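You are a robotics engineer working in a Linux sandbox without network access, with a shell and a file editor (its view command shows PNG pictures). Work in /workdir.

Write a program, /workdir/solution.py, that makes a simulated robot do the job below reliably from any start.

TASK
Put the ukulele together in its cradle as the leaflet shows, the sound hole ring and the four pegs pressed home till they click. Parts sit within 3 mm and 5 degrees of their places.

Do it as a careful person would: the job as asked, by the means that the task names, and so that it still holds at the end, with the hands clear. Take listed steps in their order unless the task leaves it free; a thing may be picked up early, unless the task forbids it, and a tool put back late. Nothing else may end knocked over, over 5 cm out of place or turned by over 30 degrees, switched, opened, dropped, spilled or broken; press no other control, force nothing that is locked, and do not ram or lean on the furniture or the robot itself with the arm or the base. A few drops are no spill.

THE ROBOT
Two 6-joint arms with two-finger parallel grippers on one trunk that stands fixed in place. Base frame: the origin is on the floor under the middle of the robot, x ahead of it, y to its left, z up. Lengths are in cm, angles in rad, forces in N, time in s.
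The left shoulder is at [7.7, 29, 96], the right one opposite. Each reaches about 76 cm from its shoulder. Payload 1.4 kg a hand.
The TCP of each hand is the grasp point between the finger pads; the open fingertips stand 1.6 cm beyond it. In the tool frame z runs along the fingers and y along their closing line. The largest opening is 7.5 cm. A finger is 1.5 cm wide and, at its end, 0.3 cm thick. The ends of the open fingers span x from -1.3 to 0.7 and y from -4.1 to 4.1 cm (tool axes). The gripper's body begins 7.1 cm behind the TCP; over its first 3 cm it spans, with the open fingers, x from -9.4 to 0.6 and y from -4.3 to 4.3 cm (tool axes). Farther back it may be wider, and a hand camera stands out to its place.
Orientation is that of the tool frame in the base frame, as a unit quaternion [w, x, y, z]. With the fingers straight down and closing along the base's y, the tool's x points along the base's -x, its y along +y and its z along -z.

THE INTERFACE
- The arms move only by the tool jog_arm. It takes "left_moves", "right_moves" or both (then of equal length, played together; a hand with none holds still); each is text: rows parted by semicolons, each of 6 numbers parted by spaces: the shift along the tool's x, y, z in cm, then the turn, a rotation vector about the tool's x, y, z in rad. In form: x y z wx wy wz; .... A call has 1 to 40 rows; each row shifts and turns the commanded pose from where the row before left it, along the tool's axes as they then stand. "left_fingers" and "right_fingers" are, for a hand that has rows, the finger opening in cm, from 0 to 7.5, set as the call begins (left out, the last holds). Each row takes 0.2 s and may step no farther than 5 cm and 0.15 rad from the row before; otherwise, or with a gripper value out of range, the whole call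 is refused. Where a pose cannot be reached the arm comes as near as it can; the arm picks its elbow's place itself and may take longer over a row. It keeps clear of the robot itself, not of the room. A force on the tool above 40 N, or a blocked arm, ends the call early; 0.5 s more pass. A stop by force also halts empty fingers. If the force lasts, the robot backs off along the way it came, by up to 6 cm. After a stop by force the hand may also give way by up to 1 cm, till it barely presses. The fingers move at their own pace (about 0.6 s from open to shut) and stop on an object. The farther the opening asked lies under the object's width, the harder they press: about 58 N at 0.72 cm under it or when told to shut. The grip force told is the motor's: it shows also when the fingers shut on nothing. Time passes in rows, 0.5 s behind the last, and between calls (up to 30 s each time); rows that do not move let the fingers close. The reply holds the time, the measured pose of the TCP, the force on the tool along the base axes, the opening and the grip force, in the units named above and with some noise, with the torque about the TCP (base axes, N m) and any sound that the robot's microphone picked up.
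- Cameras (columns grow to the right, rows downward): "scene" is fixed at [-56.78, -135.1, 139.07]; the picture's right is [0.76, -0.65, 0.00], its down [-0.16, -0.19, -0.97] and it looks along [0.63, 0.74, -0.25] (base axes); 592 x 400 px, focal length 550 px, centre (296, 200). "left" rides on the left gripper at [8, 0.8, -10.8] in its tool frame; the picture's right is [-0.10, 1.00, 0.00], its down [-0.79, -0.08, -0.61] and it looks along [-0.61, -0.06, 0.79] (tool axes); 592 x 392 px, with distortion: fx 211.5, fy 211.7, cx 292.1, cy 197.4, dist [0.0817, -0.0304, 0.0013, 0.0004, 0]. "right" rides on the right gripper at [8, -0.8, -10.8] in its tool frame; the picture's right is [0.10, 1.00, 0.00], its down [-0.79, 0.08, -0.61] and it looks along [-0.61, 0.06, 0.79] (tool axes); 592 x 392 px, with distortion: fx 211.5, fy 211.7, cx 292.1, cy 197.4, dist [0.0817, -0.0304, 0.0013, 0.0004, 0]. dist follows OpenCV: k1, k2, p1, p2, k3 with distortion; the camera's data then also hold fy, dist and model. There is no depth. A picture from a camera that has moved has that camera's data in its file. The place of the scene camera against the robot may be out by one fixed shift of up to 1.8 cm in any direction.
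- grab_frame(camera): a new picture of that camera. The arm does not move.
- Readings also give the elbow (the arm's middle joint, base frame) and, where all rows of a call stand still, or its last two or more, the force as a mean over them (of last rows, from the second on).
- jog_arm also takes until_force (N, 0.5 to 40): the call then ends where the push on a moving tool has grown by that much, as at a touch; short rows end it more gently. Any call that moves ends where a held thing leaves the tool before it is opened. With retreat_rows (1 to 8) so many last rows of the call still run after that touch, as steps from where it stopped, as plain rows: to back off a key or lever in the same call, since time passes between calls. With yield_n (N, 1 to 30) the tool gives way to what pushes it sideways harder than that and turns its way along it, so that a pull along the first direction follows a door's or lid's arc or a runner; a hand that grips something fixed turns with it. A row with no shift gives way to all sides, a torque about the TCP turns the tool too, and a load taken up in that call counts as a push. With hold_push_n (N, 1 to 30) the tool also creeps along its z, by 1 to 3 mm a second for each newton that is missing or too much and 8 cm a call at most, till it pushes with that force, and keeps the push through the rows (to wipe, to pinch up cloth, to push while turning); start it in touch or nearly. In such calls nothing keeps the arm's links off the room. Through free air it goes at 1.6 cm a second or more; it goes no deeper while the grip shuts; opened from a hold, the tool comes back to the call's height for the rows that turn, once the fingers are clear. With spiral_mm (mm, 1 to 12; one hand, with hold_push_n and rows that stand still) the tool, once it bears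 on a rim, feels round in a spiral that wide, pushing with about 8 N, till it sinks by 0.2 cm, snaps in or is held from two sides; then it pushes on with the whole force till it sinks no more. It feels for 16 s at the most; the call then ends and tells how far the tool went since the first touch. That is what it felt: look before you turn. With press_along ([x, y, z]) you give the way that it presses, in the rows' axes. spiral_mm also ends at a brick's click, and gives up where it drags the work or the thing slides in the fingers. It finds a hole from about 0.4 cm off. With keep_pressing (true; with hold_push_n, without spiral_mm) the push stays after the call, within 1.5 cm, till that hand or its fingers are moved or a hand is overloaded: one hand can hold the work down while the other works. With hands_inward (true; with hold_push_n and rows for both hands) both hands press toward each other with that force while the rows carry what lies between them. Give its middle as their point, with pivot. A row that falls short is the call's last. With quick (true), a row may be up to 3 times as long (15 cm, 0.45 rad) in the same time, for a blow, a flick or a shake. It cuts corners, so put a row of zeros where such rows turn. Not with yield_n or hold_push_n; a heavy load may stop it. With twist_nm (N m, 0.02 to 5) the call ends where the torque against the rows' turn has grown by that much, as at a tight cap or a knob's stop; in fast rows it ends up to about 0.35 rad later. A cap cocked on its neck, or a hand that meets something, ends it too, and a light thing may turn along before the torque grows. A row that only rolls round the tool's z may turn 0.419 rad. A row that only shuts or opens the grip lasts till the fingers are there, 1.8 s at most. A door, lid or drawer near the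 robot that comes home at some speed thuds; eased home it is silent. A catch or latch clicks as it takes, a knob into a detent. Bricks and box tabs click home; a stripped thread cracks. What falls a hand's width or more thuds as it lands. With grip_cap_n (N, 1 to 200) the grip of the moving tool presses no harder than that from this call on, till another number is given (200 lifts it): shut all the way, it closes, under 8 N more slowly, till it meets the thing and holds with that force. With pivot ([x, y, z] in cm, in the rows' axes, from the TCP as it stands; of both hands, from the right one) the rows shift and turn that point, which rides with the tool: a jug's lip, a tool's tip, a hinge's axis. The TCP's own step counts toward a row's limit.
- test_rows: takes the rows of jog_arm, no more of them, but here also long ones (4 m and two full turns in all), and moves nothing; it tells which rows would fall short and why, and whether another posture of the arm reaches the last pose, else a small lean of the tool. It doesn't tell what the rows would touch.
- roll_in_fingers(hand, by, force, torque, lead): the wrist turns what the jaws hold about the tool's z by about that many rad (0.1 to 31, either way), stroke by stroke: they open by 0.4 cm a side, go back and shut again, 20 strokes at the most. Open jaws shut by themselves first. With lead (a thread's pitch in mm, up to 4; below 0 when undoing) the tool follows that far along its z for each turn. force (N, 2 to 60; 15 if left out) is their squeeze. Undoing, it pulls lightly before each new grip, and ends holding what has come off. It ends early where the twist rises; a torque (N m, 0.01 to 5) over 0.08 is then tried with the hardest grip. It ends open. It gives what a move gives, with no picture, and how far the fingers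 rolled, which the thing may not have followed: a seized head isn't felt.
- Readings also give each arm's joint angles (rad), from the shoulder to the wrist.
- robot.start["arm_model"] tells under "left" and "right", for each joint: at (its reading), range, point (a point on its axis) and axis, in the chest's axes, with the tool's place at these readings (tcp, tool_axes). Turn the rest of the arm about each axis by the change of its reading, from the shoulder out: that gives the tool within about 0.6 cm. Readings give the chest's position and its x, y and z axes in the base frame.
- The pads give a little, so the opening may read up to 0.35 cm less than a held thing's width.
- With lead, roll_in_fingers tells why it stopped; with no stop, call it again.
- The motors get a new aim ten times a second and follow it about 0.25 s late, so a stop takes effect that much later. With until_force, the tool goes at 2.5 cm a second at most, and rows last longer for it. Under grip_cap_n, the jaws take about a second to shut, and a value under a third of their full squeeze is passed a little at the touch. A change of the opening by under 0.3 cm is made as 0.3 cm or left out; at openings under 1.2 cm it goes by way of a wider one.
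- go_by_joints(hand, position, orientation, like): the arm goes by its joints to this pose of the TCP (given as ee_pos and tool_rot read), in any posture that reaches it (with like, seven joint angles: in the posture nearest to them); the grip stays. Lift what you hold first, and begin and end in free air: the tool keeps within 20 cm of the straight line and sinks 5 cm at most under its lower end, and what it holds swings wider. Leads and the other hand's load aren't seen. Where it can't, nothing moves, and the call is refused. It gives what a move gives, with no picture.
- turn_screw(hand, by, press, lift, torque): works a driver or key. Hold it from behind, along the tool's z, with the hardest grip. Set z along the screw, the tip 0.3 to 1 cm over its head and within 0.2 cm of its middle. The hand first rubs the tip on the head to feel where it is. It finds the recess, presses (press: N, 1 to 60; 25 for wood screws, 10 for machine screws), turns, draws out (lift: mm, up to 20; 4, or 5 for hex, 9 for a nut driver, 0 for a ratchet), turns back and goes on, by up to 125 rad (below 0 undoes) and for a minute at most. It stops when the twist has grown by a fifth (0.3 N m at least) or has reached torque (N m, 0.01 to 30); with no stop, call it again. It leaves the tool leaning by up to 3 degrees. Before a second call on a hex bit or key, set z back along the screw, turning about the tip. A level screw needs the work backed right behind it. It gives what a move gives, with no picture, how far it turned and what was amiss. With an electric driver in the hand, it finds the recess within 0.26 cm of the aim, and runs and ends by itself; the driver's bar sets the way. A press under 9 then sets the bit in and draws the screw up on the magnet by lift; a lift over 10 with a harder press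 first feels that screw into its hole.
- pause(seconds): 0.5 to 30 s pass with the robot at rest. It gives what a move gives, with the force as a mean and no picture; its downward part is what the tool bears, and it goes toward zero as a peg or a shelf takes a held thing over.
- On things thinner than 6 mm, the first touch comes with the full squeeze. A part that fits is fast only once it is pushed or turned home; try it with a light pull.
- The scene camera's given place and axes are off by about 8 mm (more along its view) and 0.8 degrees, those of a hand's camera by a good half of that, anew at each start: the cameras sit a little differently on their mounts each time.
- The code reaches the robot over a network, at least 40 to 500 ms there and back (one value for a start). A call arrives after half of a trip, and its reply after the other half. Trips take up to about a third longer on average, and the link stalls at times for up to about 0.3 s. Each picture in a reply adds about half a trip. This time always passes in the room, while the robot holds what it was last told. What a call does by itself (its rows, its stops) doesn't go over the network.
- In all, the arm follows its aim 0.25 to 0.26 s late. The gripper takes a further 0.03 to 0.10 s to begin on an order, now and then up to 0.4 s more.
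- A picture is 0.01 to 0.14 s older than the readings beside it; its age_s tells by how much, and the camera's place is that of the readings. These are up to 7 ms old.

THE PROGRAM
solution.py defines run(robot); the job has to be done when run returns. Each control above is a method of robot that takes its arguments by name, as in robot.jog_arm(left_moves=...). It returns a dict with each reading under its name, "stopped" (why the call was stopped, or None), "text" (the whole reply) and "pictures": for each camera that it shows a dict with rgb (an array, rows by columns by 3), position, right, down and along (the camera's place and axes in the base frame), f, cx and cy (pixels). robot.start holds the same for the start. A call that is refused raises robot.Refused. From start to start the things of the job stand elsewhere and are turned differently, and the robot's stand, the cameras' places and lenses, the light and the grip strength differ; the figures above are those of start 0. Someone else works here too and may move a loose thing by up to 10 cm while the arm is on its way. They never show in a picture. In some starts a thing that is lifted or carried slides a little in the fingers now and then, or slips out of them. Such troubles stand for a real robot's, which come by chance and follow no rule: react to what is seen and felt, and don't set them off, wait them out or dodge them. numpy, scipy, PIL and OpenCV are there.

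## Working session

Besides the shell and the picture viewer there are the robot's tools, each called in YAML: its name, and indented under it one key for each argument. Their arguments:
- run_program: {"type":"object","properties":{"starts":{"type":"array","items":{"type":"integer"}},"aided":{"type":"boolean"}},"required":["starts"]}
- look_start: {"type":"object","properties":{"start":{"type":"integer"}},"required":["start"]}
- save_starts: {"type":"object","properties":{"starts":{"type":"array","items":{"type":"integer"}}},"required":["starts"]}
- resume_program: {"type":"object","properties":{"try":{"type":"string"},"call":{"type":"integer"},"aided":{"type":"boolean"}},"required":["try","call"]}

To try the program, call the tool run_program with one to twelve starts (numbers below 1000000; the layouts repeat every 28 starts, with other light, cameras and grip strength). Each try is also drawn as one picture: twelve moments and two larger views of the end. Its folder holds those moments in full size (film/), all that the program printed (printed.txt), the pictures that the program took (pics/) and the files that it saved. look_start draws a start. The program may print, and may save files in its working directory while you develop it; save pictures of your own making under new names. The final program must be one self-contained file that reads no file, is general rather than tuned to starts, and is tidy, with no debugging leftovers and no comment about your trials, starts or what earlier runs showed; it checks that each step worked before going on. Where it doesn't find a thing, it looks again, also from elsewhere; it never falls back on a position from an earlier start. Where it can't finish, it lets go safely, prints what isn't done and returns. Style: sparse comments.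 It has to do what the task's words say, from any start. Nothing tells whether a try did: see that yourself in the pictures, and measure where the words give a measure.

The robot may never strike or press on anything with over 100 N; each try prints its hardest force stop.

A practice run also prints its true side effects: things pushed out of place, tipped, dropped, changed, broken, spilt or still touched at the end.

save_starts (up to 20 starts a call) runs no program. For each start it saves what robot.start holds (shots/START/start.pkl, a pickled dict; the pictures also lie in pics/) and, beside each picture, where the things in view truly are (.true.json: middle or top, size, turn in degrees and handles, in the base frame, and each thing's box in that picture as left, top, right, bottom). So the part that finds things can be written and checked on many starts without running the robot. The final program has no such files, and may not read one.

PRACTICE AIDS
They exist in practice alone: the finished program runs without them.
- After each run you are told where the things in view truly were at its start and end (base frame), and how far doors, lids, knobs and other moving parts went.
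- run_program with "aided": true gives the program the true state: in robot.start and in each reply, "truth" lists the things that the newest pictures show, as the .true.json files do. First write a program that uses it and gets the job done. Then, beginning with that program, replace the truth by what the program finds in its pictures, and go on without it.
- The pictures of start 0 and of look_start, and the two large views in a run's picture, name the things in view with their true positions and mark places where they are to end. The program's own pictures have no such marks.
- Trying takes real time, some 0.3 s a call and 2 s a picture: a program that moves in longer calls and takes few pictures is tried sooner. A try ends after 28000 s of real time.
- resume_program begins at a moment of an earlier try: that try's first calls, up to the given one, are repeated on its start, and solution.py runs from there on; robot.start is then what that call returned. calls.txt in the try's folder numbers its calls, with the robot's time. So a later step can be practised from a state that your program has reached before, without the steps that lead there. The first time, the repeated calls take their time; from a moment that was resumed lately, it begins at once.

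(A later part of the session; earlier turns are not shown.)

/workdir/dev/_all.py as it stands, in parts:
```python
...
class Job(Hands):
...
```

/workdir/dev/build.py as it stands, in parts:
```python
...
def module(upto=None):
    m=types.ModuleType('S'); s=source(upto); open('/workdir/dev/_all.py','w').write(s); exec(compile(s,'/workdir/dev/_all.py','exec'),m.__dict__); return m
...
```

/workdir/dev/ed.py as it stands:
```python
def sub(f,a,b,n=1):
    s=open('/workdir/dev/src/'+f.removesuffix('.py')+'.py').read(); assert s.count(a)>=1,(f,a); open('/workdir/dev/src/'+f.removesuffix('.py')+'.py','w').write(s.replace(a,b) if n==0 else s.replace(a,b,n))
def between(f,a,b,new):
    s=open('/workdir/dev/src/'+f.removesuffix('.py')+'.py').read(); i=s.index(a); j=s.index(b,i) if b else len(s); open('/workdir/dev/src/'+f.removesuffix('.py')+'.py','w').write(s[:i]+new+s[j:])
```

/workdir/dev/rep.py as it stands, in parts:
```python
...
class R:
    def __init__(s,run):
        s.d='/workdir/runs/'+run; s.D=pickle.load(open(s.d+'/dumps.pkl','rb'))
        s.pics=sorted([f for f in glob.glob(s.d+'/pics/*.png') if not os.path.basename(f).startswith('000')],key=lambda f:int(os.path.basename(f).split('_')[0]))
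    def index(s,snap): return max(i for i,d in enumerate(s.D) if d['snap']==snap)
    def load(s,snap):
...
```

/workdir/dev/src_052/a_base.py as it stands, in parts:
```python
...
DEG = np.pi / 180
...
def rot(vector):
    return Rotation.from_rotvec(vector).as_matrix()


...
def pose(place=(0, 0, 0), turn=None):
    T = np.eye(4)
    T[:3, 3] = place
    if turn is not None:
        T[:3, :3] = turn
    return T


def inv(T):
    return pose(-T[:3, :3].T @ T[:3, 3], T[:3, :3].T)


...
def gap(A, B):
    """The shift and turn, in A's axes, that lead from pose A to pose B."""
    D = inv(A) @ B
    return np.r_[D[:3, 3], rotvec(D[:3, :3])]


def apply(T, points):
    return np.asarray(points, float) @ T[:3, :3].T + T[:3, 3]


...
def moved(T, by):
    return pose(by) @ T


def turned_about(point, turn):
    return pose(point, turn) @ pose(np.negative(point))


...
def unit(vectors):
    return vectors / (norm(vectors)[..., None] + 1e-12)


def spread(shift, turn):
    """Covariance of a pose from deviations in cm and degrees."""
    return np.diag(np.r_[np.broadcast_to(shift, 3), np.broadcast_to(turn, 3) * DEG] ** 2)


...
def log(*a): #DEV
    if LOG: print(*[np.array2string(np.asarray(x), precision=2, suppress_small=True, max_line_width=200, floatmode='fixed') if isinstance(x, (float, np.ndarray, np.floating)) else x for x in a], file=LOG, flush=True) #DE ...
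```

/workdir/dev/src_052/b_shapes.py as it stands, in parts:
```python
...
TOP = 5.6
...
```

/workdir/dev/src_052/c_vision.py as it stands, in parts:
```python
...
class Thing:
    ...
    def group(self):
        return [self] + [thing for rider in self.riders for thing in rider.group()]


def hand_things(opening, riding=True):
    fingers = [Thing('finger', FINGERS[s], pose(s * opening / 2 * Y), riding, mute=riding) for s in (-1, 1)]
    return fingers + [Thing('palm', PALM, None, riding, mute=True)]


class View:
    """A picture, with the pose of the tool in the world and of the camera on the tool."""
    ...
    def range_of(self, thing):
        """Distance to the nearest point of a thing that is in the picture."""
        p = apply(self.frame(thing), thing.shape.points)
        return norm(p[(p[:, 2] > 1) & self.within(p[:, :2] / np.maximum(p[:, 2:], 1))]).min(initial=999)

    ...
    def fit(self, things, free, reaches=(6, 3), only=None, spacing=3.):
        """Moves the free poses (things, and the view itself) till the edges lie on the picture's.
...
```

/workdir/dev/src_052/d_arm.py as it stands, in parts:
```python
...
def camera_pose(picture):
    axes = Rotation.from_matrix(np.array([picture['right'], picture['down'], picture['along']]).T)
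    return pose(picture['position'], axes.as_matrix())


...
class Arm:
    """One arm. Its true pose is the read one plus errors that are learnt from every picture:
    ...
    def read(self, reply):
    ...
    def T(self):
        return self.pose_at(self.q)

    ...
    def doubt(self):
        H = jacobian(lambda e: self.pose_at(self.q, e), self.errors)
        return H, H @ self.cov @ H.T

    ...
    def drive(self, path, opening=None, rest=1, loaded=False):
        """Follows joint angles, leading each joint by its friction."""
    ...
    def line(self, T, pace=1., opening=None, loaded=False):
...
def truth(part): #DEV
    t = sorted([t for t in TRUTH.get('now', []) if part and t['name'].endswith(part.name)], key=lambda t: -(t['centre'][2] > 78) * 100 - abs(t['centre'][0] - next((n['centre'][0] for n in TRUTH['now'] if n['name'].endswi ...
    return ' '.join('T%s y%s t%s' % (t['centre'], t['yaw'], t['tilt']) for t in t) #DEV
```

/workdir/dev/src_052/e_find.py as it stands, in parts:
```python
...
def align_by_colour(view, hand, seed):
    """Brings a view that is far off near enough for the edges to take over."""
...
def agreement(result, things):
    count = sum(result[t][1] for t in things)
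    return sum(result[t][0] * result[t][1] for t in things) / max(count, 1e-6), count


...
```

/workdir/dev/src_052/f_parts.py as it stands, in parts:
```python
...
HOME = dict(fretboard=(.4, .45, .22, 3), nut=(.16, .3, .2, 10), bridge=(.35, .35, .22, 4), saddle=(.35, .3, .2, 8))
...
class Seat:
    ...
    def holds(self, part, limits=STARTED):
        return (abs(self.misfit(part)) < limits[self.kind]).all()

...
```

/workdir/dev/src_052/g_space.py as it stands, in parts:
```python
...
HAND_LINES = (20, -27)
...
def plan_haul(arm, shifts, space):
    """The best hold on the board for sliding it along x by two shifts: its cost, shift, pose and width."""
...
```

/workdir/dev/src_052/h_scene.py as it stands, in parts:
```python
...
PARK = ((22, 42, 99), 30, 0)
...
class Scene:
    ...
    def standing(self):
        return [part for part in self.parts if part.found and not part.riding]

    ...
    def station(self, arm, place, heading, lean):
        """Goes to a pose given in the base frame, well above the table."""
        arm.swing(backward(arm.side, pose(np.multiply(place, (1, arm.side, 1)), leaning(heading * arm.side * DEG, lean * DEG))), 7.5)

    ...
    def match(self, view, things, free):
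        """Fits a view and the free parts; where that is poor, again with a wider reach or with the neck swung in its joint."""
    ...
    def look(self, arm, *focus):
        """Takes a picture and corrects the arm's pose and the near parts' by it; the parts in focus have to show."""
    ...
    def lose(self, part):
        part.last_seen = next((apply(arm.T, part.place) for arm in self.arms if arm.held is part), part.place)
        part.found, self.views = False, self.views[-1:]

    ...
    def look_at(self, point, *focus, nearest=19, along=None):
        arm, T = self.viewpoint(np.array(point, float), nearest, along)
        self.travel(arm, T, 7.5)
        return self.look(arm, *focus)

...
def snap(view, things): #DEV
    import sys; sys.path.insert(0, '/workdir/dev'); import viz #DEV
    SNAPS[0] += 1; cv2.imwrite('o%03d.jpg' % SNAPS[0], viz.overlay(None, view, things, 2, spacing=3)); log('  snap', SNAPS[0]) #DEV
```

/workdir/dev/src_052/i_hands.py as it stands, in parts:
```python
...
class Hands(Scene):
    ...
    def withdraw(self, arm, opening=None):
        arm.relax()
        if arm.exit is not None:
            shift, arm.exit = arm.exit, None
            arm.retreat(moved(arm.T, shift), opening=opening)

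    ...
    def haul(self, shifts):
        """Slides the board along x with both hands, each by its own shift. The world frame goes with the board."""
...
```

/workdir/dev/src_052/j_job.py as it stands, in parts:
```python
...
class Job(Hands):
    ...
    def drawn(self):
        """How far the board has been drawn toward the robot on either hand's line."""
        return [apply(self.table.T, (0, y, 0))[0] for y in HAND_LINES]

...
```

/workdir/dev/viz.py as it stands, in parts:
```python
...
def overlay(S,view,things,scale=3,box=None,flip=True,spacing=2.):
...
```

View /tmp/m1.jpg

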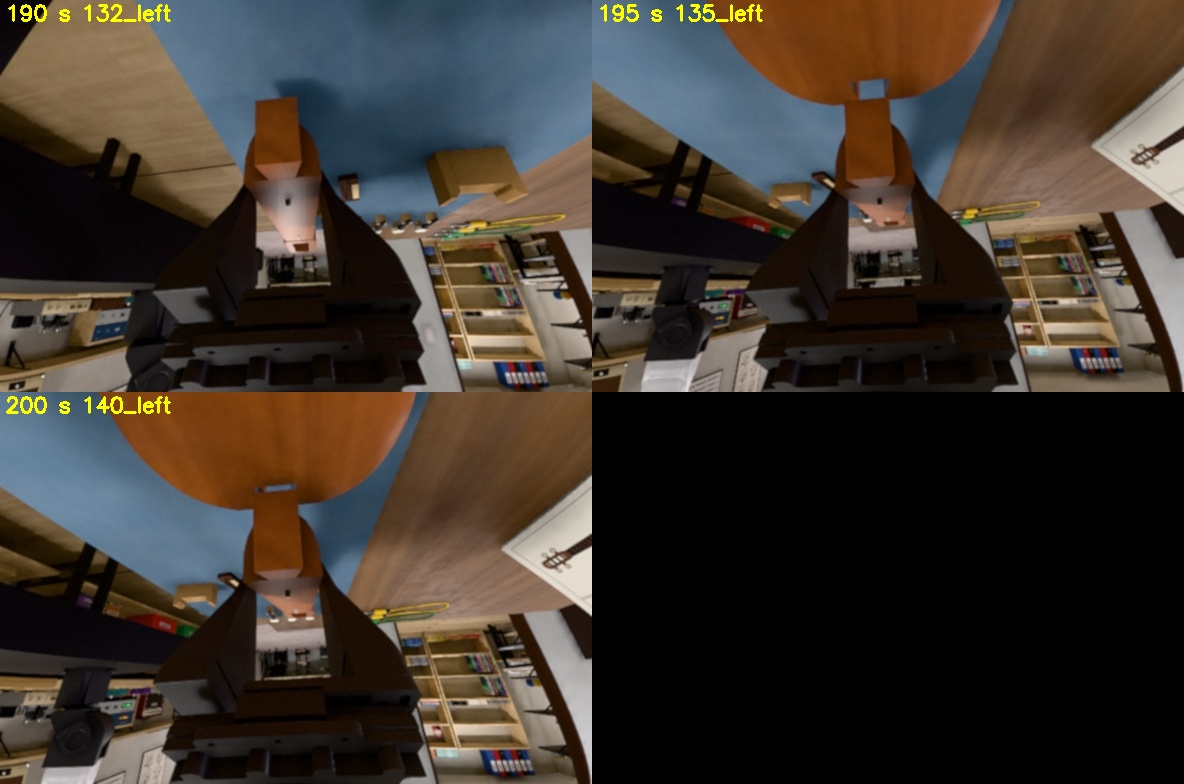

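View /tmp/m2.jpg

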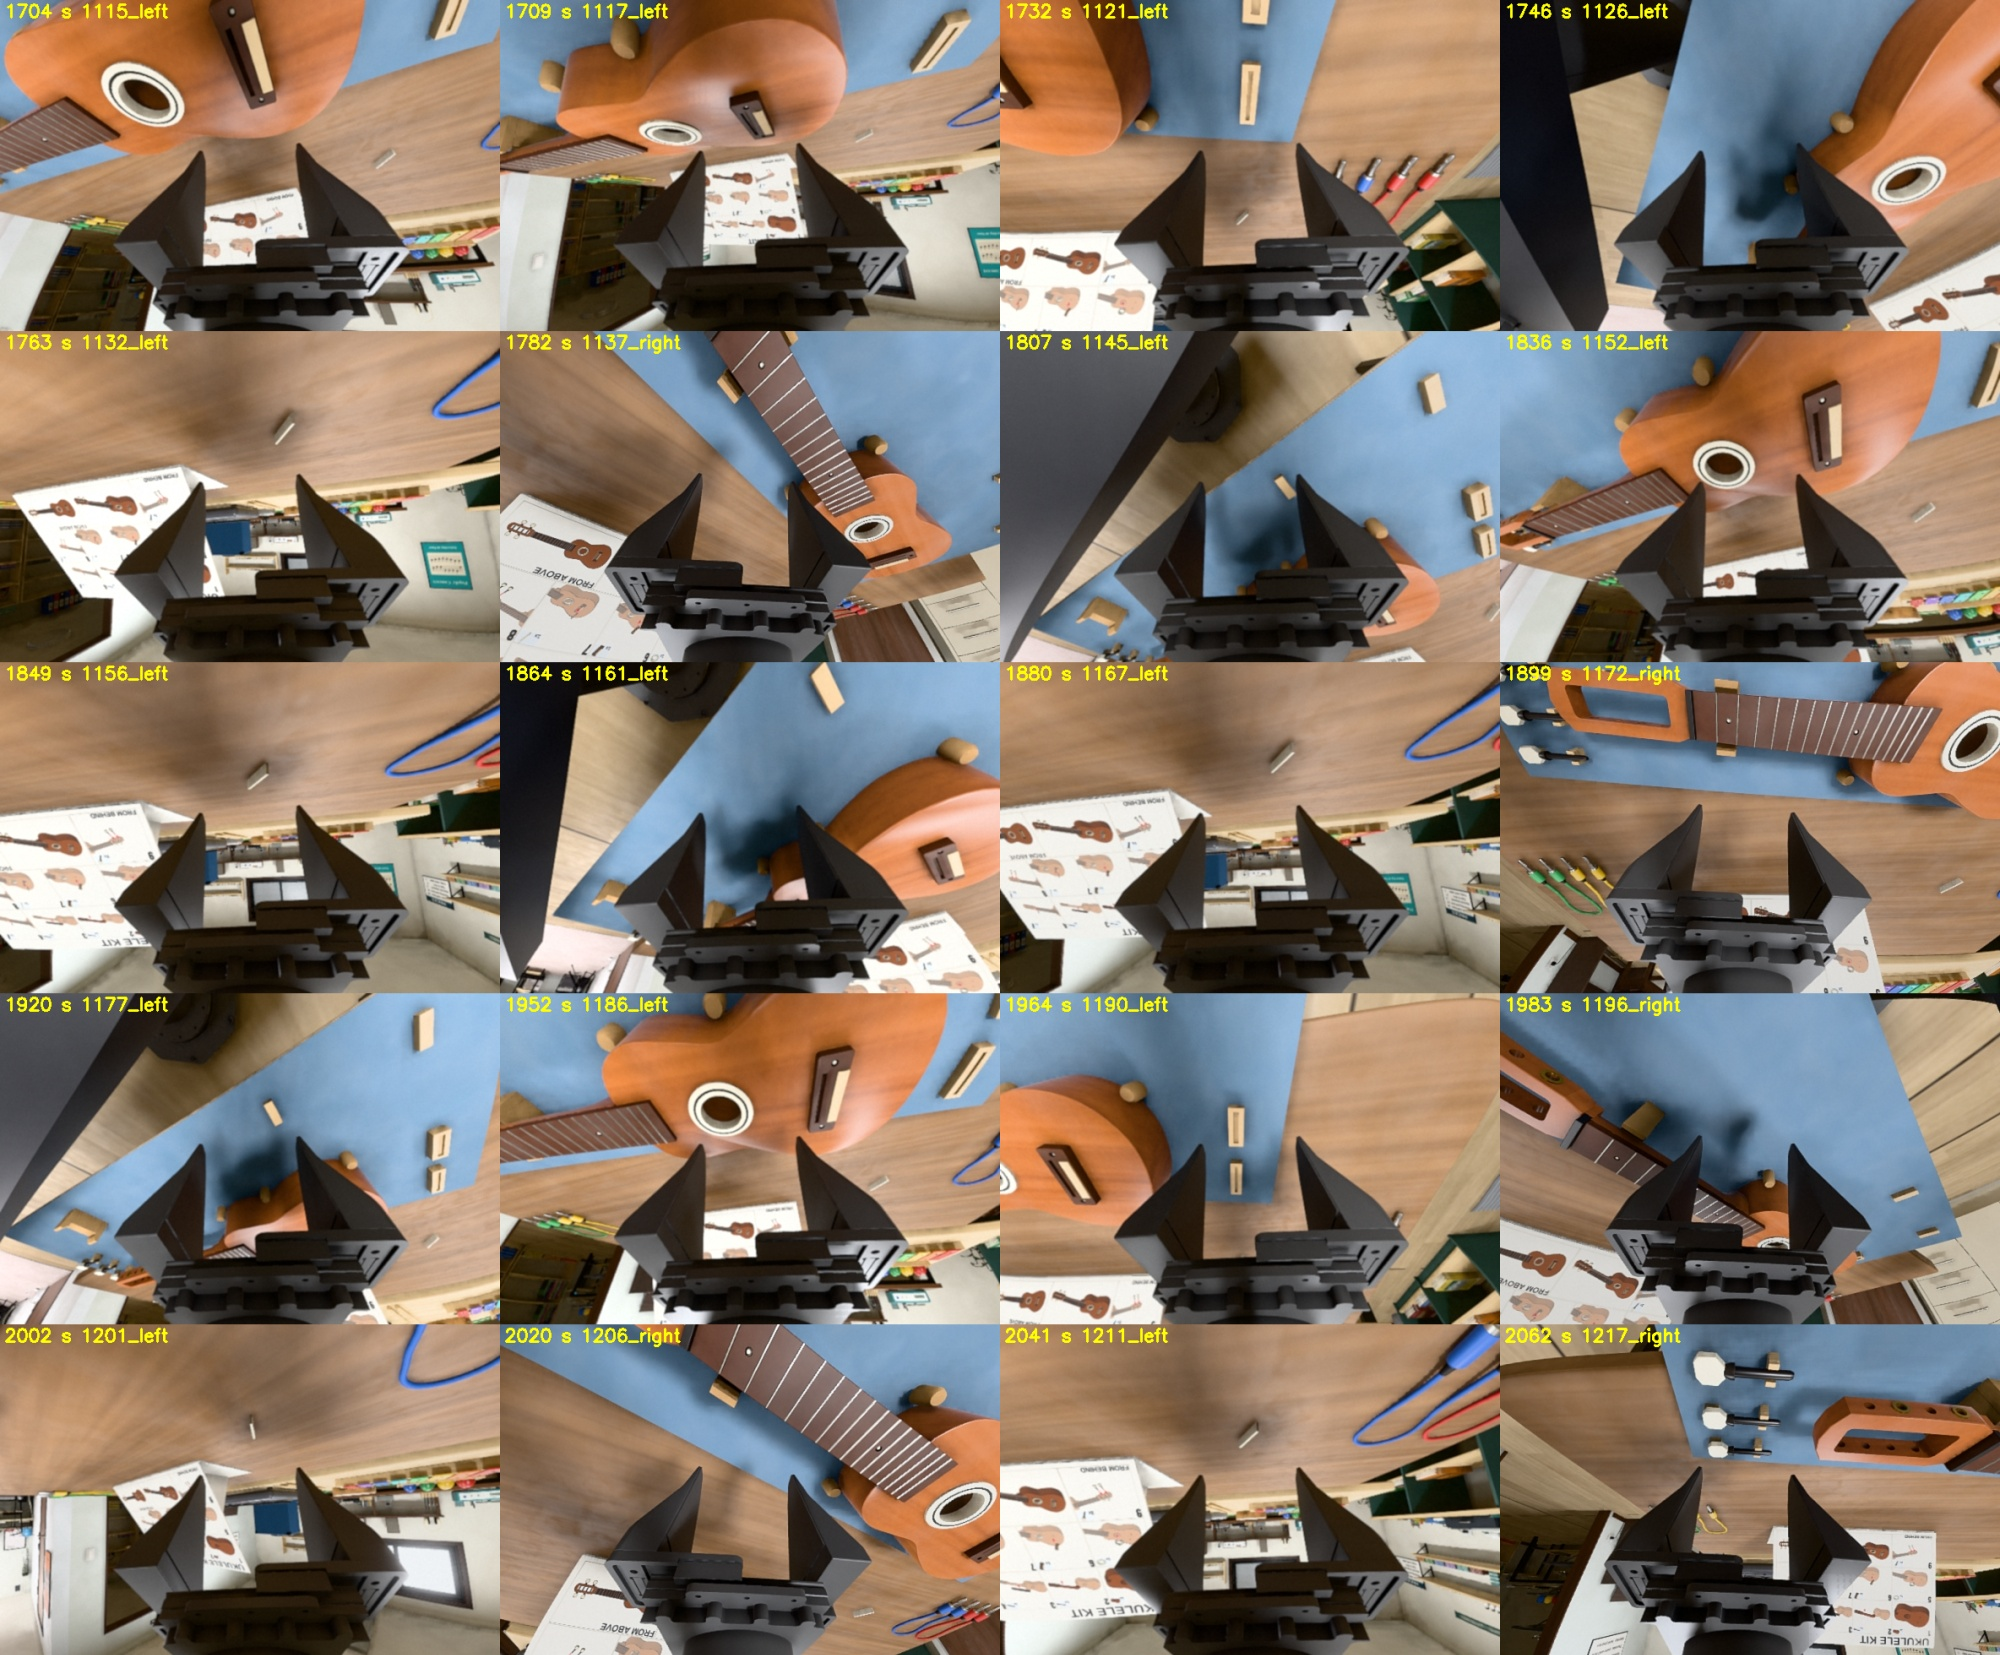

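View /tmp/m3.jpg

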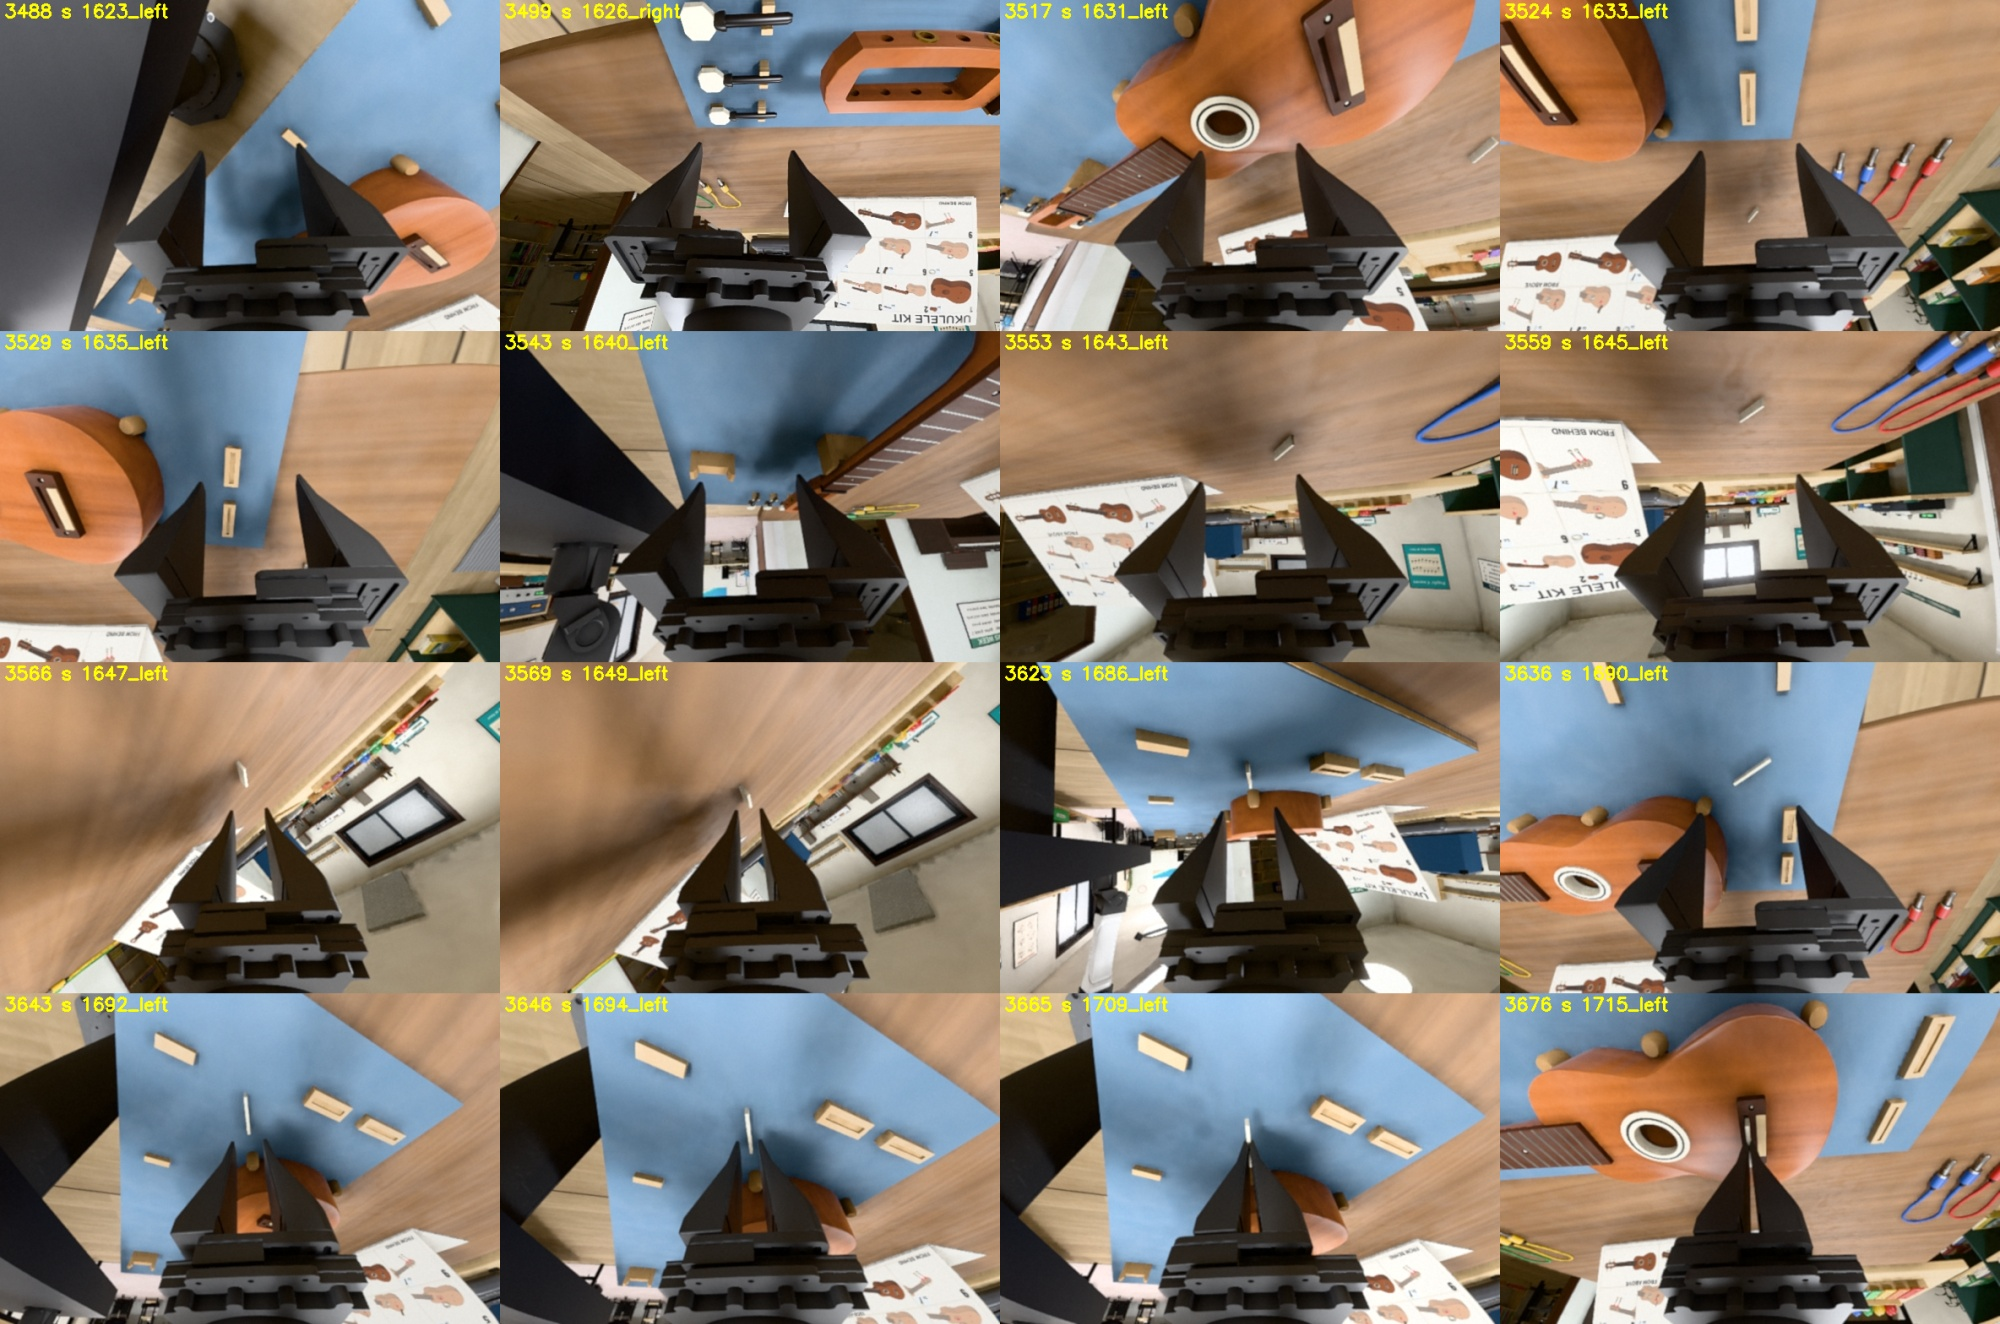

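```bash
cd /workdir/dev; export PYTHONPATH=.:/tmp:$PYTHONPATH; for d in 051_start38 051_start56 051_start54 049_start35 045_start22 046_start42; do echo $d; grep "^HAULED" ../runs/$d/log.txt | cut -c1-110 | sed -n '2p;4p;6p'; done
cat > /tmp/e3.py <<'E'
from ed import sub
sub('d_arm','''        while abs(self.aim - self.q).max() > .04:
            self.drive(np.linspace(self.aim, self.q, 4)[1:], loaded=True)
''','''        """Takes the load off the arm, for as long as its command comes nearer to its pose by that."""
        before = np.inf
        while .04 < abs(self.aim - self.q).max() < .75 * before:
            before = abs(self.aim - self.q).max()
            self.drive(np.linspace(self.aim, self.q, 4)[1:], loaded=True)
''')
sub('g_space','''def plan_haul(arm, shifts, space):
    """The best hold on the board for sliding it along x by two shifts''','''def plan_haul(arm, shifts, way, space):
    """The best hold on the board for sliding it along a way by two shifts''')
sub('g_space','moved(T, shift * X) for T, shift in zip(poses, shifts)','moved(T, shift * way) for T, shift in zip(poses, shifts)')
sub('i_hands','''    def haul(self, shifts):
        """Slides the board along x with both hands''','''    def haul(self, shifts, way=X):
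        """Slides the board along a way with both hands''')
sub('i_hands','plan_haul(arm, shifts, space)','plan_haul(arm, shifts, way, space)')
sub('i_hands','''        before, way = ends(), np.sign(sum(shifts)) * X
        whole = {arm: max(shift * way[0], 0) for arm, (shift, _, _) in holds.items()}
''','''        before, sign = ends(), np.sign(sum(shifts))
        whole, way = {arm: max(shift * sign, 0) for arm, (shift, _, _) in holds.items()}, sign * way
''')
sub('j_job','''        """How far the board has been drawn toward the robot on either hand's line."""
        return [apply(self.table.T, (0, y, 0))[0] for y in HAND_LINES]
''','''        """The shifts, on either hand's line, that would take the board back to where it lay."""
        ends = np.outer(HAND_LINES, Y)
        return apply(self.table.T, ends) - ends
''')
sub('j_job','self.drawn()[1] - 22','self.drawn()[1, 0] - 22')
sub('j_job','''            if max(self.drawn()) < 2.5:
                return
            self.haul(np.maximum(self.drawn(), 0))
''','''            way = unit(self.drawn().mean(0))
            if self.drawn()[:, 0].max() < 2.5:
                return
            self.haul(np.maximum(self.drawn() @ way, 0), way)
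''')
sub('j_job','''            self.withdraw(arm)
        for arm in self.arms:
            if arm.held:
''','''            self.withdraw(arm)
            if arm in self.located and not arm.held and arm.T[2, 3] > 32:
                self.station(arm, *PARK)
        for arm in self.arms:
            if arm.held:
''')
E
python /tmp/e3.py; sed -n 1,193p src/c_vision.py
```

```text
051_start38
HAULED [13.80  2.33] 5.39 [-44.29 -14.98 -75.06] T[49.1, 11.8, 78.0] y-95.0 t0 T[49.1, 11.8, 78.0] y-95.0 t0
HAULED [-0.67  1.66] 0.12 [-62.70 -10.62 -74.98] T[63.7, 10.8, 78.0] y-90.0 t0 T[63.7, 10.8, 78.0] y-90.0 t0
051_start56
HAULED [12.84  2.25] 5.77 [-44.90 -15.77 -75.32] T[50.1, 11.9, 78.0] y-96.0 t0 T[50.1, 11.9, 78.0] y-96.0 t0
HAULED [-0.92  1.57] 1.01 [-61.99 -12.35 -74.95] T[63.9, 11.0, 78.0] y-92.0 t0 T[63.9, 11.0, 78.0] y-92.0 t0
051_start54
HAULED [11.81  1.51] 4.32 [-44.14 -14.59 -74.75] T[46.2, 12.2, 78.0] y-94.0 t0 T[46.2, 12.2, 78.0] y-94.0 t0
HAULED [-0.64  0.98] 1.06 [-58.64 -11.92 -74.56] T[58.6, 11.5, 78.0] y-91.0 t0 T[58.6, 11.5, 78.0] y-91.0 t0
049_start35
HAULED [13.25  2.36] 5.42 [-45.29 -20.54 -75.11] T[49.7, 16.7, 78.0] y-96.0 t0 T[49.7, 16.7, 78.0] y-96.0 t0
HAULED [-0.68  1.67] 0.45 [-63.16 -16.71 -74.66] T[63.8, 15.7, 78.0] y-91.0 t0 T[63.8, 15.7, 78.0] y-91.0 t0
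045_start22
HAULED [17.18  4.88] 7.51 [-44.16 -15.69 -75.00] T[50.5, 10.6, 78.0] y-97.0 t0 T[38.1, 14.2, 76.2] y-97.0 t5
HAULED [-0.41  1.98] -0.76 [-68.41 -10.35 -75.15] T[68.5, 11.2, 78.0] y-90.0 t0 T[68.6, -14.9, 78.7] y-90.0 t0
046_start42
HAULED [17.08  2.88] 5.19 [-45.90 -20.23 -74.95] T[50.8, 16.6, 78.0] y-95.0 t0 T[31.6, -14.0, 77.2] y-95.0 t0
HAULED [-0.70  1.99] 0.14 [-67.96 -16.22 -74.65] T[68.8, 15.5, 78.0] y-90.0 t0 T[68.6, -10.7, 78.7] y-90.0 t0
# ---------------------------------------------------------------- seeing

def tones(rgb):
    r, g, b = np.moveaxis(np.maximum(rgb, 0) + 6, -1, 0)
    return np.stack([np.log(r + g + b), (r - b) / (r + b), (r - g) / (r + g)], -1)


def unlikeness(rgb):
    """For each material, how little each pixel looks like it."""
    rgb = cv2.GaussianBlur(rgb, (0, 0), .6)
    blue = rgb[(tones(rgb)[..., 1] < -.08) & (rgb.sum(2) > 120)]
    gain = COLOURS[FELT] / np.median(blue, 0) if len(blue) > 3000 else 1
    seen, known = tones(rgb * gain).astype(np.float32), tones(.9 * COLOURS).astype(np.float32)
    width = np.float32([.3, .06, .035]) + np.float32([0, .25, .25]) * abs(known)
    width[FELT, 0], width[WOOD, 0], width[BONE, 0] = .5, .45, .2
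    return np.array([np.minimum((((seen - k) / w) ** 2).sum(2), 9) for k, w in zip(known, width)])


class Thing:
    """A shape at a pose in the world or, while it rides with a hand, in that hand's tool frame."""

    def __init__(self, name, shape, T=None, riding=False, mute=False):
        self.name, self.shape, self.riding, self.mute = name, shape, riding, mute
        self.T = np.eye(4) if T is None else T
        self.cov, self.riders = None, []

    def move_to(self, T):
        for rider in self.riders:
            rider.move_to(T @ inv(self.T) @ rider.T)
        self.T = T

    def group(self):
        return [self] + [thing for rider in self.riders for thing in rider.group()]


def hand_things(opening, riding=True):
    fingers = [Thing('finger', FINGERS[s], pose(s * opening / 2 * Y), riding, mute=riding) for s in (-1, 1)]
    return fingers + [Thing('palm', PALM, None, riding, mute=True)]


class View:
    """A picture, with the pose of the tool in the world and of the camera on the tool."""

    def __init__(self, picture, T, mount):
        self.rgb = picture['rgb'].astype(np.float32)
        self.f = np.array([picture['f'], picture.get('fy', picture['f'])])
        self.centre = np.array([picture['cx'], picture['cy']])
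        self.dist = picture.get('dist', np.zeros(5))
        self.T, self.mount, self.cov, self.cost = T, mount, None, unlikeness(self.rgb)

    def move_to(self, T):
        self.T = T

    def frame(self, thing):
        """From the thing's axes to the camera's."""
        return inv(self.mount if thing.riding else self.T @ self.mount) @ thing.T

    def range_of(self, thing):
        """Distance to the nearest point of a thing that is in the picture."""
        p = apply(self.frame(thing), thing.shape.points)
        return norm(p[(p[:, 2] > 1) & self.within(p[:, :2] / np.maximum(p[:, 2:], 1))]).min(initial=999)

    def pixels(self, u):
        k1, k2, p1, p2, k3 = self.dist
        x, y = u[..., 0], u[..., 1]
        r = np.minimum(x * x + y * y, 3.2)
        bent = np.stack([x * k + 2 * p1 * x * y + p2 * (r + 2 * x * x), y * k + p1 * (r + 2 * y * y) + 2 * p2 * x * y], -1)
        return bent * self.f + self.centre

    def within(self, u, margin=3):
        p = self.pixels(u)
        return ((p > margin) & (p < np.array(self.rgb.shape[1::-1]) - 1 - margin)).all(-1)

    def colours(self, u):
        return cv2.remap(self.rgb, self.pixels(u).astype(np.float32), None, cv2.INTER_CUBIC, borderMode=cv2.BORDER_REPLICATE)

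    def cast(self, things, u):
        """Depth, thing number, material and expected colour along rays of the camera."""
        rays = np.c_[u, np.ones(len(u))]
        depth, owner = np.full(len(u), np.inf), np.full(len(u), -1)
        material, upward = np.full(len(u), ROOM), np.ones(len(u))
        up = (self.T @ self.mount)[2, :3]
        for k, thing in enumerate(things):
            F = self.frame(thing)
            d, face = thing.shape.cast(inv(F)[:3, 3], rays @ F[:3, :3])
            hit = d < depth
            depth[hit], owner[hit], material[hit] = d[hit], k, thing.shape.materials[face[hit]]
            upward[hit] = thing.shape.normals[face[hit]] @ F[:3, :3].T @ up
        return depth, owner, material, COLOURS[material] * (.56 + .44 * np.maximum(upward, -.3))[:, None]

    def outline(self, things, spacing=3., only=None, fine=True):
        """Points on the edges that should show, with the step in colour expected across each."""
        found = []
        for k, thing in enumerate(things):
            if thing.mute or (only is not None and thing not in only):
                continue
            F, edges = self.frame(thing), thing.shape.edges
            facing = (edges[:, 2:] * (inv(F)[:3, 3] - edges[:, :1])).sum(2) > 0
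            index = np.flatnonzero(np.where(thing.shape.sharp, facing.any(1), facing[:, 0] != facing[:, 1])[:None if fine else thing.shape.bold])
            a, b = apply(F, edges[index, 0]), apply(F, edges[index, 1])
            pieces = np.ceil(norm(b - a) / 2).astype(int)
            e = np.repeat(np.arange(len(a)), pieces)
            start = (np.arange(len(e)) - np.repeat(np.cumsum(pieces) - pieces, pieces)) / pieces[e]
            p = a[e] + start[:, None] * (b - a)[e]
            q = p + (b - a)[e] / pieces[e, None]
            length = norm(p[:, :2] / np.maximum(p[:, 2:], 1) - q[:, :2] / np.maximum(q[:, 2:], 1)) * self.f[0]
            length *= (np.minimum(p[:, 2], q[:, 2]) > 2) & (norm(p[:, :2] + q[:, :2]) < 1.9 * (p[:, 2] + q[:, 2]))
            total = np.r_[0, np.cumsum(length)]
            at = np.arange(spacing / 2, total[-1], spacing * (2 if norm(thing.shape.high - thing.shape.low) > 60 else 1))
            i = np.searchsorted(total, at) - 1
            share = start[i] + (at - total[i]) / length[i] / pieces[e[i]]
            e = e[i]
            found.append(np.c_[np.full(len(e), k), index[e], share, a[e] + share[:, None] * (b - a)[e], (b - a)[e]])
        found = np.concatenate(found) if found else np.zeros((0, 9))
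        found = found[self.within(found[:, 3:5] / found[:, 5:6])]
        owner, point, along = found[:, 0].astype(int), found[:, 3:6], found[:, 6:]
        u = point[:, :2] / point[:, 2:]
        across = unit((along[:, :2] - u * along[:, 2:])[:, ::-1] * (1, -1))
        offset = across * .15 / self.f[0]
        depth, hit, material, colour = (v.reshape(2, len(u), *v.shape[1:]) for v in self.cast(things, np.r_[u - offset, u + offset]))
        change, ahead = colour[1] - colour[0], point[:, 2] - depth
        keep = (ahead.max(0) < .02 * point[:, 2]) & ((hit == owner) & (ahead > -.04 * point[:, 2])).any(0) & (norm(change) > 24)
        trust = np.where(material[0] == material[1], .4, 1.) * np.where((material == ROOM).any(0), .4, 1.)
        return dict(owner=owner[keep], edge=found[keep, 1].astype(int), share=found[keep, 2], point=point[keep], u=u[keep],
                    across=across[keep], change=change[keep], trust=trust[keep])

    def profiles(self, line, reach):
        """How well the picture shows the expected step, at half pixels across each edge point."""
        s = np.arange(-reach - 1, reach + 1.25, .5)
        u = line['u'][:, None] + s[:, None] * line['across'][:, None] / self.f[0]
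        side = line['across'][:, None, ::-1] * (1, -1) * .8 / self.f[0]
        colour = (self.colours(u - side) + self.colours(u) + self.colours(u + side)) / 3
        slope = (colour[:, 4:] - colour[:, :-4]) / 2
        size = norm(line['change'])[:, None]
        alike = np.maximum((slope * line['change'][:, None]).sum(2) / size, 0)
        return s[2:-2], alike / size * 6 * (alike / (norm(slope) + 1e-6)) ** 2 * self.within(u[:, 2:-2], 1)

    def matches(self, line, reach):
        """Offsets and strengths of the likeliest places of each edge point."""
        s, response = self.profiles(line, reach)
        before, here, after = response[:, :-2], response[:, 1:-1], response[:, 2:]
        peak = (here > before) & (here >= after) & (here > .15)
        place = s[1:-1] + .25 * (before - after) / np.minimum(before - 2 * here + after, -1e-6)
        best = np.argsort(-here * peak, 1)[:, :4]
        strength = np.minimum(np.take_along_axis(here * peak, best, 1), 1.2) ** 1.5
        return np.where(strength > 0, np.take_along_axis(place, best, 1), 0), strength

    def slopes(self, things, line, point, free):
        """Pixels across each edge point for a unit of each free pose's shift and turn."""
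        u = point[:, :2] / point[:, 2:]
        g = np.c_[line['across'], -(line['across'] * u).sum(1)] * self.f[0] / point[:, 2:]
        riding = np.array([t.riding for t in things])[line['owner']]
        blocks = []
        for body in free:
            F = inv(self.mount) if body is self else self.frame(body)
            local = g @ F[:3, :3]
            acts = -1. * ~riding if body is self else np.array([t in body.group() for t in things])[line['owner']]
            blocks.append(np.c_[local, np.cross(apply(inv(F), point), local)] * acts[:, None])
        return np.concatenate(blocks, 1)

    def fit(self, things, free, reaches=(6, 3), only=None, spacing=3.):
        """Moves the free poses (things, and the view itself) till the edges lie on the picture's.

        Returns for each thing the share of its edge points that the picture bears out, and their number.
        """
        prior = [body.T for body in free]
        firmness = np.zeros((6 * len(free), 6 * len(free)))
        for k, body in enumerate(free):
            firmness[6 * k:6 * k + 6, 6 * k:6 * k + 6] = np.linalg.inv(body.cov)
        for reach in reaches:
            line = self.outline(things, spacing * (1.6 if reach > 8 else 1), only, reach < 4)
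            if len(line['u']) < 6:
                return {thing: (0., 0) for thing in things}
            place, strength = self.matches(line, reach)
            J = self.slopes(things, line, line['point'], free)
            off = np.concatenate([gap(T, body.T) for T, body in zip(prior, free)])
            d = np.zeros(len(off))
            for width in np.r_[np.geomspace(reach / 2, max(reach / 8, .7), 6), max(reach / 8, .7)]:
                rest = place - (J @ d)[:, None]
                w = strength * np.exp(-.5 * (rest / width) ** 2)
                w *= line['trust'][:, None] / (w.sum(1, keepdims=True) + .25) / (1 + width ** 2 / 2)
                H = (J.T * w.sum(1)) @ J + firmness
                d = np.linalg.solve(H, J.T @ (w * place).sum(1) - firmness @ off)
            for k, body in enumerate(free):
                body.move_to(body.T @ step(d[6 * k:6 * k + 6]))
        cov = np.linalg.inv(H)
        for k, body in enumerate(free):
            body.cov = cov[6 * k:6 * k + 6, 6 * k:6 * k + 6]
        met = ((abs(place - (J @ d)[:, None]) < 1.2) & (strength > .12)).any(1) * line['trust']
        count = np.bincount(line['owner'], line['trust'], len(things))
        share = np.bincount(line['owner'], met, len(things)) / np.maximum(count, 1e-6)
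        return dict(zip(things, zip(share, count)))
```

```bash
cd /workdir/dev; export PYTHONPATH=.:/tmp:$PYTHONPATH; cat > /tmp/e4.py <<'E'
from ed import sub
sub('j_job','''            if seat.felt or seat.kind in HOME and self.confirm(part, seat):
''','''            seat.felt = seat.felt and (part is not self.neck or self.joined())
            if seat.felt or seat.kind in HOME and self.confirm(part, seat):
''')
sub('j_job','''                if part is self.neck:
                    self.look(arm, part)
                else:
''','''                if part is not self.neck:
''')
sub('j_job','''            if seat.kind not in HOME:
                self.look(arm, part, *[self.neck] * (seat.carrier is self.neck))
''','''            if seat.kind not in HOME and part.found:
                self.look(arm, part, *[self.neck] * (seat.carrier is self.neck))
''')
sub('j_job','''    def confirm(self, part, seat):
''','''    def joined(self):
        """Whether the neck's dovetail is in the socket; it may have gone down in front of it."""
        neck, seat = self.neck, self.seats[0]
        neck.mute, neck.seat = True, seat
        try:
            view = self.look_at((0, -15, TOP), self.body, nearest=18, along=unit(X - 1.2 * Z))
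        finally:
            neck.mute, neck.seat = False, None
        things, options = self.fixtures + self.standing() + hand_things(view.opening), []
        for out, sunk, yaw in [(0, 0, 0), (0, 0, 2), (0, 0, -2), *itertools.product((1.6, 2.4), (0, 3, 6), (0, 4, -4))]:
            neck.T = seat.T @ pose(-out * Y) @ turned_about(-15 * Y * bool(out), rot(np.array([-sunk, 0, yaw]) * DEG))
            neck.cov = neck.doubt(.3, 3) if out else spread(.1, (.4, 1, 2))
            options.append((view.fit(things, [neck], (10, 6, 3, 2), [neck])[neck][0] - .08 * bool(out), neck.T, neck.cov))
        share, neck.T, neck.cov = max(options, key=lambda option: option[0])
        log('JOINED', share, np.array([o[0] for o in options]), gap(seat.T, neck.T) * (1, 1, 1, 57, 57, 57), truth(neck)) #DEV
        snap(view, things) #DEV
        if share < .3:
            self.lose(neck)
        return neck.found and gap(seat.T, neck.T)[1] > -.6

    def confirm(self, part, seat):
''')
sub('j_job','''        """Looks at the parts that only lie in their seats, and takes any that has moved as loose again."""
''','''        """Looks at the parts that only lie in their seats, and takes any that has moved as loose again."""
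        if self.neck.seat and not self.neck.riders:
            self.seats[0].part = None
            if self.joined():
                self.neck.seat, self.seats[0].part = self.seats[0], self.neck
            self.seats[0].felt = bool(self.neck.seat)
''')
E
python /tmp/e4.py; cat > /tmp/fv.py <<'E'
import pickle,json,numpy as np,build,copy,cv2,viz
from PIL import Image
S=build.module(); S.log=lambda *a:print(*[np.round(x,2) if isinstance(x,(float,np.ndarray)) else x for x in a]); S.snap=lambda *a:None
np.set_printoptions(precision=2,suppress=True,linewidth=220)
D=pickle.load(open('/workdir/runs/051_start56/dumps.pkl','rb'))
MOUNT={d['arm']:d['mount'] for d in D}
def newjob():
    job=S.Job.__new__(S.Job); S.Arm.__init__=lambda a,r,n:vars(a).update(name=n,held=None,opening=7.5,mismatches=0); S.Job.__init__(job,None); return job
def view(run,name,body,yaw,job,opening=7.5,fix=None):
    f='/workdir/runs/%s/pics/%s'%(run,name); p=json.load(open(f+'.json')); p['rgb']=np.array(Image.open(f+'.png').convert('RGB'))
    W=S.inv(S.pose((*body,74.9),S.rot(yaw*S.DEG*S.Z))); mount=MOUNT[name.split('_')[1]]
    T0=W@S.camera_pose(p)@S.inv(mount)
    v=S.View(p,T0,mount); v.opening=opening; hand=S.hand_things(opening)
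    if fix is not None: v.T=T0@fix; v.cov=S.spread(.1,.2); return v,fix
    best=(0,)
    for seed in range(4):
        v.T,v.cov=T0,S.spread(2,4)
        if seed: S.align_by_colour(v,hand,seed); v.cov=S.spread(1.5,3)
        v.fit(job.fixtures+hand,[v],(24,16,10)); v.cov=S.spread(1,2)
        a=S.agreement(v.fit(job.fixtures+hand,[v],(10,6,3)),job.fixtures)[0]
        if a>best[0]: best=a,v.T
        if a>.7: break
    v.T=best[1]; print(name,'agree %.2f'%best[0],S.gap(T0,v.T)*(1,1,1,57,57,57))
    return v,S.inv(T0)@v.T
E
cat > /tmp/t50.py <<'E'
from fv import *
import glob,os,time
for n in ('195_left','462_right','767_right','769_right'):
    job=newjob(); v,_=view('052_start1011',n,(46.3,7.2),-5,job,4)
    job.neck.found=True; job.look_at=lambda *a,**k:v
    t=time.time(); print(job.joined(),time.time()-t)
    cv2.imwrite('/tmp/j_%s.jpg'%n,viz.overlay(None,v,job.fixtures+[job.neck]+S.hand_things(4),2,spacing=3))
E
python /tmp/t50.py; cat > /tmp/t51.py <<'E'
import rep,re,numpy as np
S=rep.S; np.set_printoptions(precision=2,suppress=True,linewidth=220)
S.log=lambda *a:print(*[np.round(x,2) if isinstance(x,(float,np.ndarray)) else x for x in a]) if a[0]=='JOINED' else None
for run in ('051_start56','051_start38','051_start69','051_start43','051_start51','051_start37'):
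    L=open('/workdir/runs/%s/log.txt'%run).read(); i=L.index('RELEASED neck True')
    n=int(re.search(r'snap (\d+)',L[i:]).group(1)); R=rep.R(run)
    for k in (n,n+1):
        job,arm,v,d=R.load(k); job.match(v,job.things(arm),[job.body]); job.look_at=lambda *a,**k:v
        print(run,k,v.range_of(job.neck).round(),job.joined())
E
python /tmp/t51.py
```

```text
195_left agree 0.61 [ 0.14 -0.92  0.32  0.01 -0.62 -0.44]
JOINED 0.7 [0.39 0.38 0.39 0.7  0.14 0.68 0.69 0.69 0.67 0.68 0.64 0.69 0.6  0.18 0.55 0.69 0.5  0.64 0.68 0.68 0.68] [ 0.4  -1.76 -1.19 -5.57 -3.33 -0.29] 
False 0.47398972511291504
462_right agree 0.61 [ 1.9   0.84 -0.11 -3.75  2.4  -0.51]
JOINED 0.45 [0.18 0.16 0.19 0.17 0.11 0.08 0.33 0.14 0.43 0.16 0.04 0.45 0.38 0.34 0.14 0.38 0.21 0.37 0.17 0.03 0.12] [ 0.77 -1.99 -1.03 -4.06 -0.09 -2.94] 
False 0.3278987407684326
767_right agree 0.66 [ 1.84  1.27 -0.05 -3.41  2.2  -0.51]
JOINED 0.68 [0.13 0.1  0.18 0.16 0.14 0.18 0.3  0.32 0.68 0.24 0.14 0.68 0.22 0.38 0.3  0.63 0.43 0.62 0.3  0.2  0.38] [ 1.24 -1.85 -1.14 -4.6  -3.33 -4.86] 
False 0.37207460403442383
769_right agree 0.26 [ 3.19  2.3  -0.32  5.61  9.9  -4.98]
JOINED 0.07 [ 0.06  0.06  0.07 -0.02 -0.01 -0.   -0.04 -0.08 -0.02 -0.05 -0.07 -0.02 -0.01 -0.03  0.02 -0.05 -0.05 -0.01 -0.04 -0.05 -0.05] [ 0.   -0.01 -0.    0.   -0.02 -2.46] 
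False 0.4553406238555908
JOINED 0.82 [0.82 0.8  0.81 0.6  0.55 0.52 0.7  0.63 0.6  0.72 0.47 0.45 0.56 0.51 0.54 0.52 0.5  0.53 0.39 0.4  0.36] [ 0.    0.06 -0.03 -0.05  0.13 -0.07] 
051_start56 20 16.0 True
JOINED 0.0 [ 0.    0.    0.   -0.08 -0.08 -0.08 -0.08 -0.08 -0.08 -0.08 -0.08 -0.08 -0.08 -0.08 -0.08 -0.08 -0.08 -0.08 -0.08 -0.08 -0.08] [0. 0. 0. 0. 0. 0.] 
051_start56 21 42.0 False
JOINED 0.74 [0.74 0.72 0.73 0.64 0.63 0.62 0.62 0.62 0.36 0.36 0.07 0.33 0.65 0.34 0.35 0.34 0.34 0.33 0.35 0.32 0.35] [ 0.05  0.07 -0.07 -0.12 -1.22 -0.69] 
051_start38 17 15.0 True
JOINED 0.56 [ 0.    0.    0.    0.46  0.44  0.56 -0.08 -0.08 -0.08 -0.08 -0.08 -0.08  0.34  0.25  0.49 -0.08 -0.08 -0.08 -0.08 -0.08 -0.08] [ 1.99 -1.68  0.6   1.97  0.19 -7.13] 
051_start38 18 41.0 False
JOINED 0.91 [0.91 0.89 0.91 0.71 0.71 0.71 0.72 0.73 0.73 0.82 0.73 0.72 0.67 0.67 0.65 0.5  0.48 0.49 0.49 0.46 0.5 ] [-0.    0.11 -0.08 -0.04 -0.08 -0.17] 
051_start69 35 16.0 True
JOINED 0.0 [ 0.    0.    0.   -0.08 -0.08 -0.08 -0.08 -0.08 -0.08 -0.08 -0.08 -0.08 -0.08 -0.08 -0.08 -0.08 -0.08 -0.08 -0.08 -0.08 -0.08] [0. 0. 0. 0. 0. 0.] 
051_start69 36 38.0 False
JOINED 0.84 [0.83 0.84 0.8  0.47 0.47 0.47 0.71 0.69 0.69 0.44 0.37 0.25 0.43 0.4  0.44 0.56 0.52 0.46 0.4  0.42 0.37] [ 0.08  0.01  0.07 -0.01 -0.13 -0.04] 
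051_start43 46 15.0 True
JOINED 0.0 [ 0.    0.    0.   -0.08 -0.08 -0.08 -0.08 -0.08 -0.08 -0.08 -0.08 -0.08 -0.08 -0.08 -0.08 -0.08 -0.08 -0.08 -0.08 -0.08 -0.08] [0. 0. 0. 0. 0. 0.] 
051_start43 47 41.0 False
JOINED 0.92 [0.92 0.92 0.91 0.57 0.62 0.56 0.54 0.57 0.55 0.61 0.61 0.58 0.57 0.58 0.57 0.59 0.   0.59 0.53 0.   0.53] [ 0.12  0.14 -0.03 -0.1   0.05  1.69] 
051_start51 14 19.0 True
JOINED 0.0 [ 0.    0.    0.   -0.08 -0.08 -0.08 -0.08 -0.08 -0.08 -0.08 -0.08 -0.08 -0.08 -0.08 -0.08 -0.08 -0.08 -0.08 -0.08 -0.08 -0.08] [0. 0. 0. 0. 0. 0.] 
051_start51 15 45.0 False
JOINED 0.86 [0.86 0.86 0.86 0.67 0.67 0.66 0.68 0.67 0.66 0.77 0.78 0.79 0.53 0.51 0.53 0.54 0.45 0.44 0.45 0.44 0.45] [ 0.09  0.04 -0.07  0.08 -0.16 -0.1 ] 
051_start37 20 16.0 True
JOINED 0.0 [ 0.    0.    0.   -0.08 -0.08 -0.08 -0.08 -0.08 -0.08 -0.08 -0.08 -0.08 -0.08 -0.08 -0.08 -0.08 -0.08 -0.08 -0.08 -0.08 -0.08] [0. 0. 0. 0. 0. 0.] 
051_start37 21 999.0 False
```

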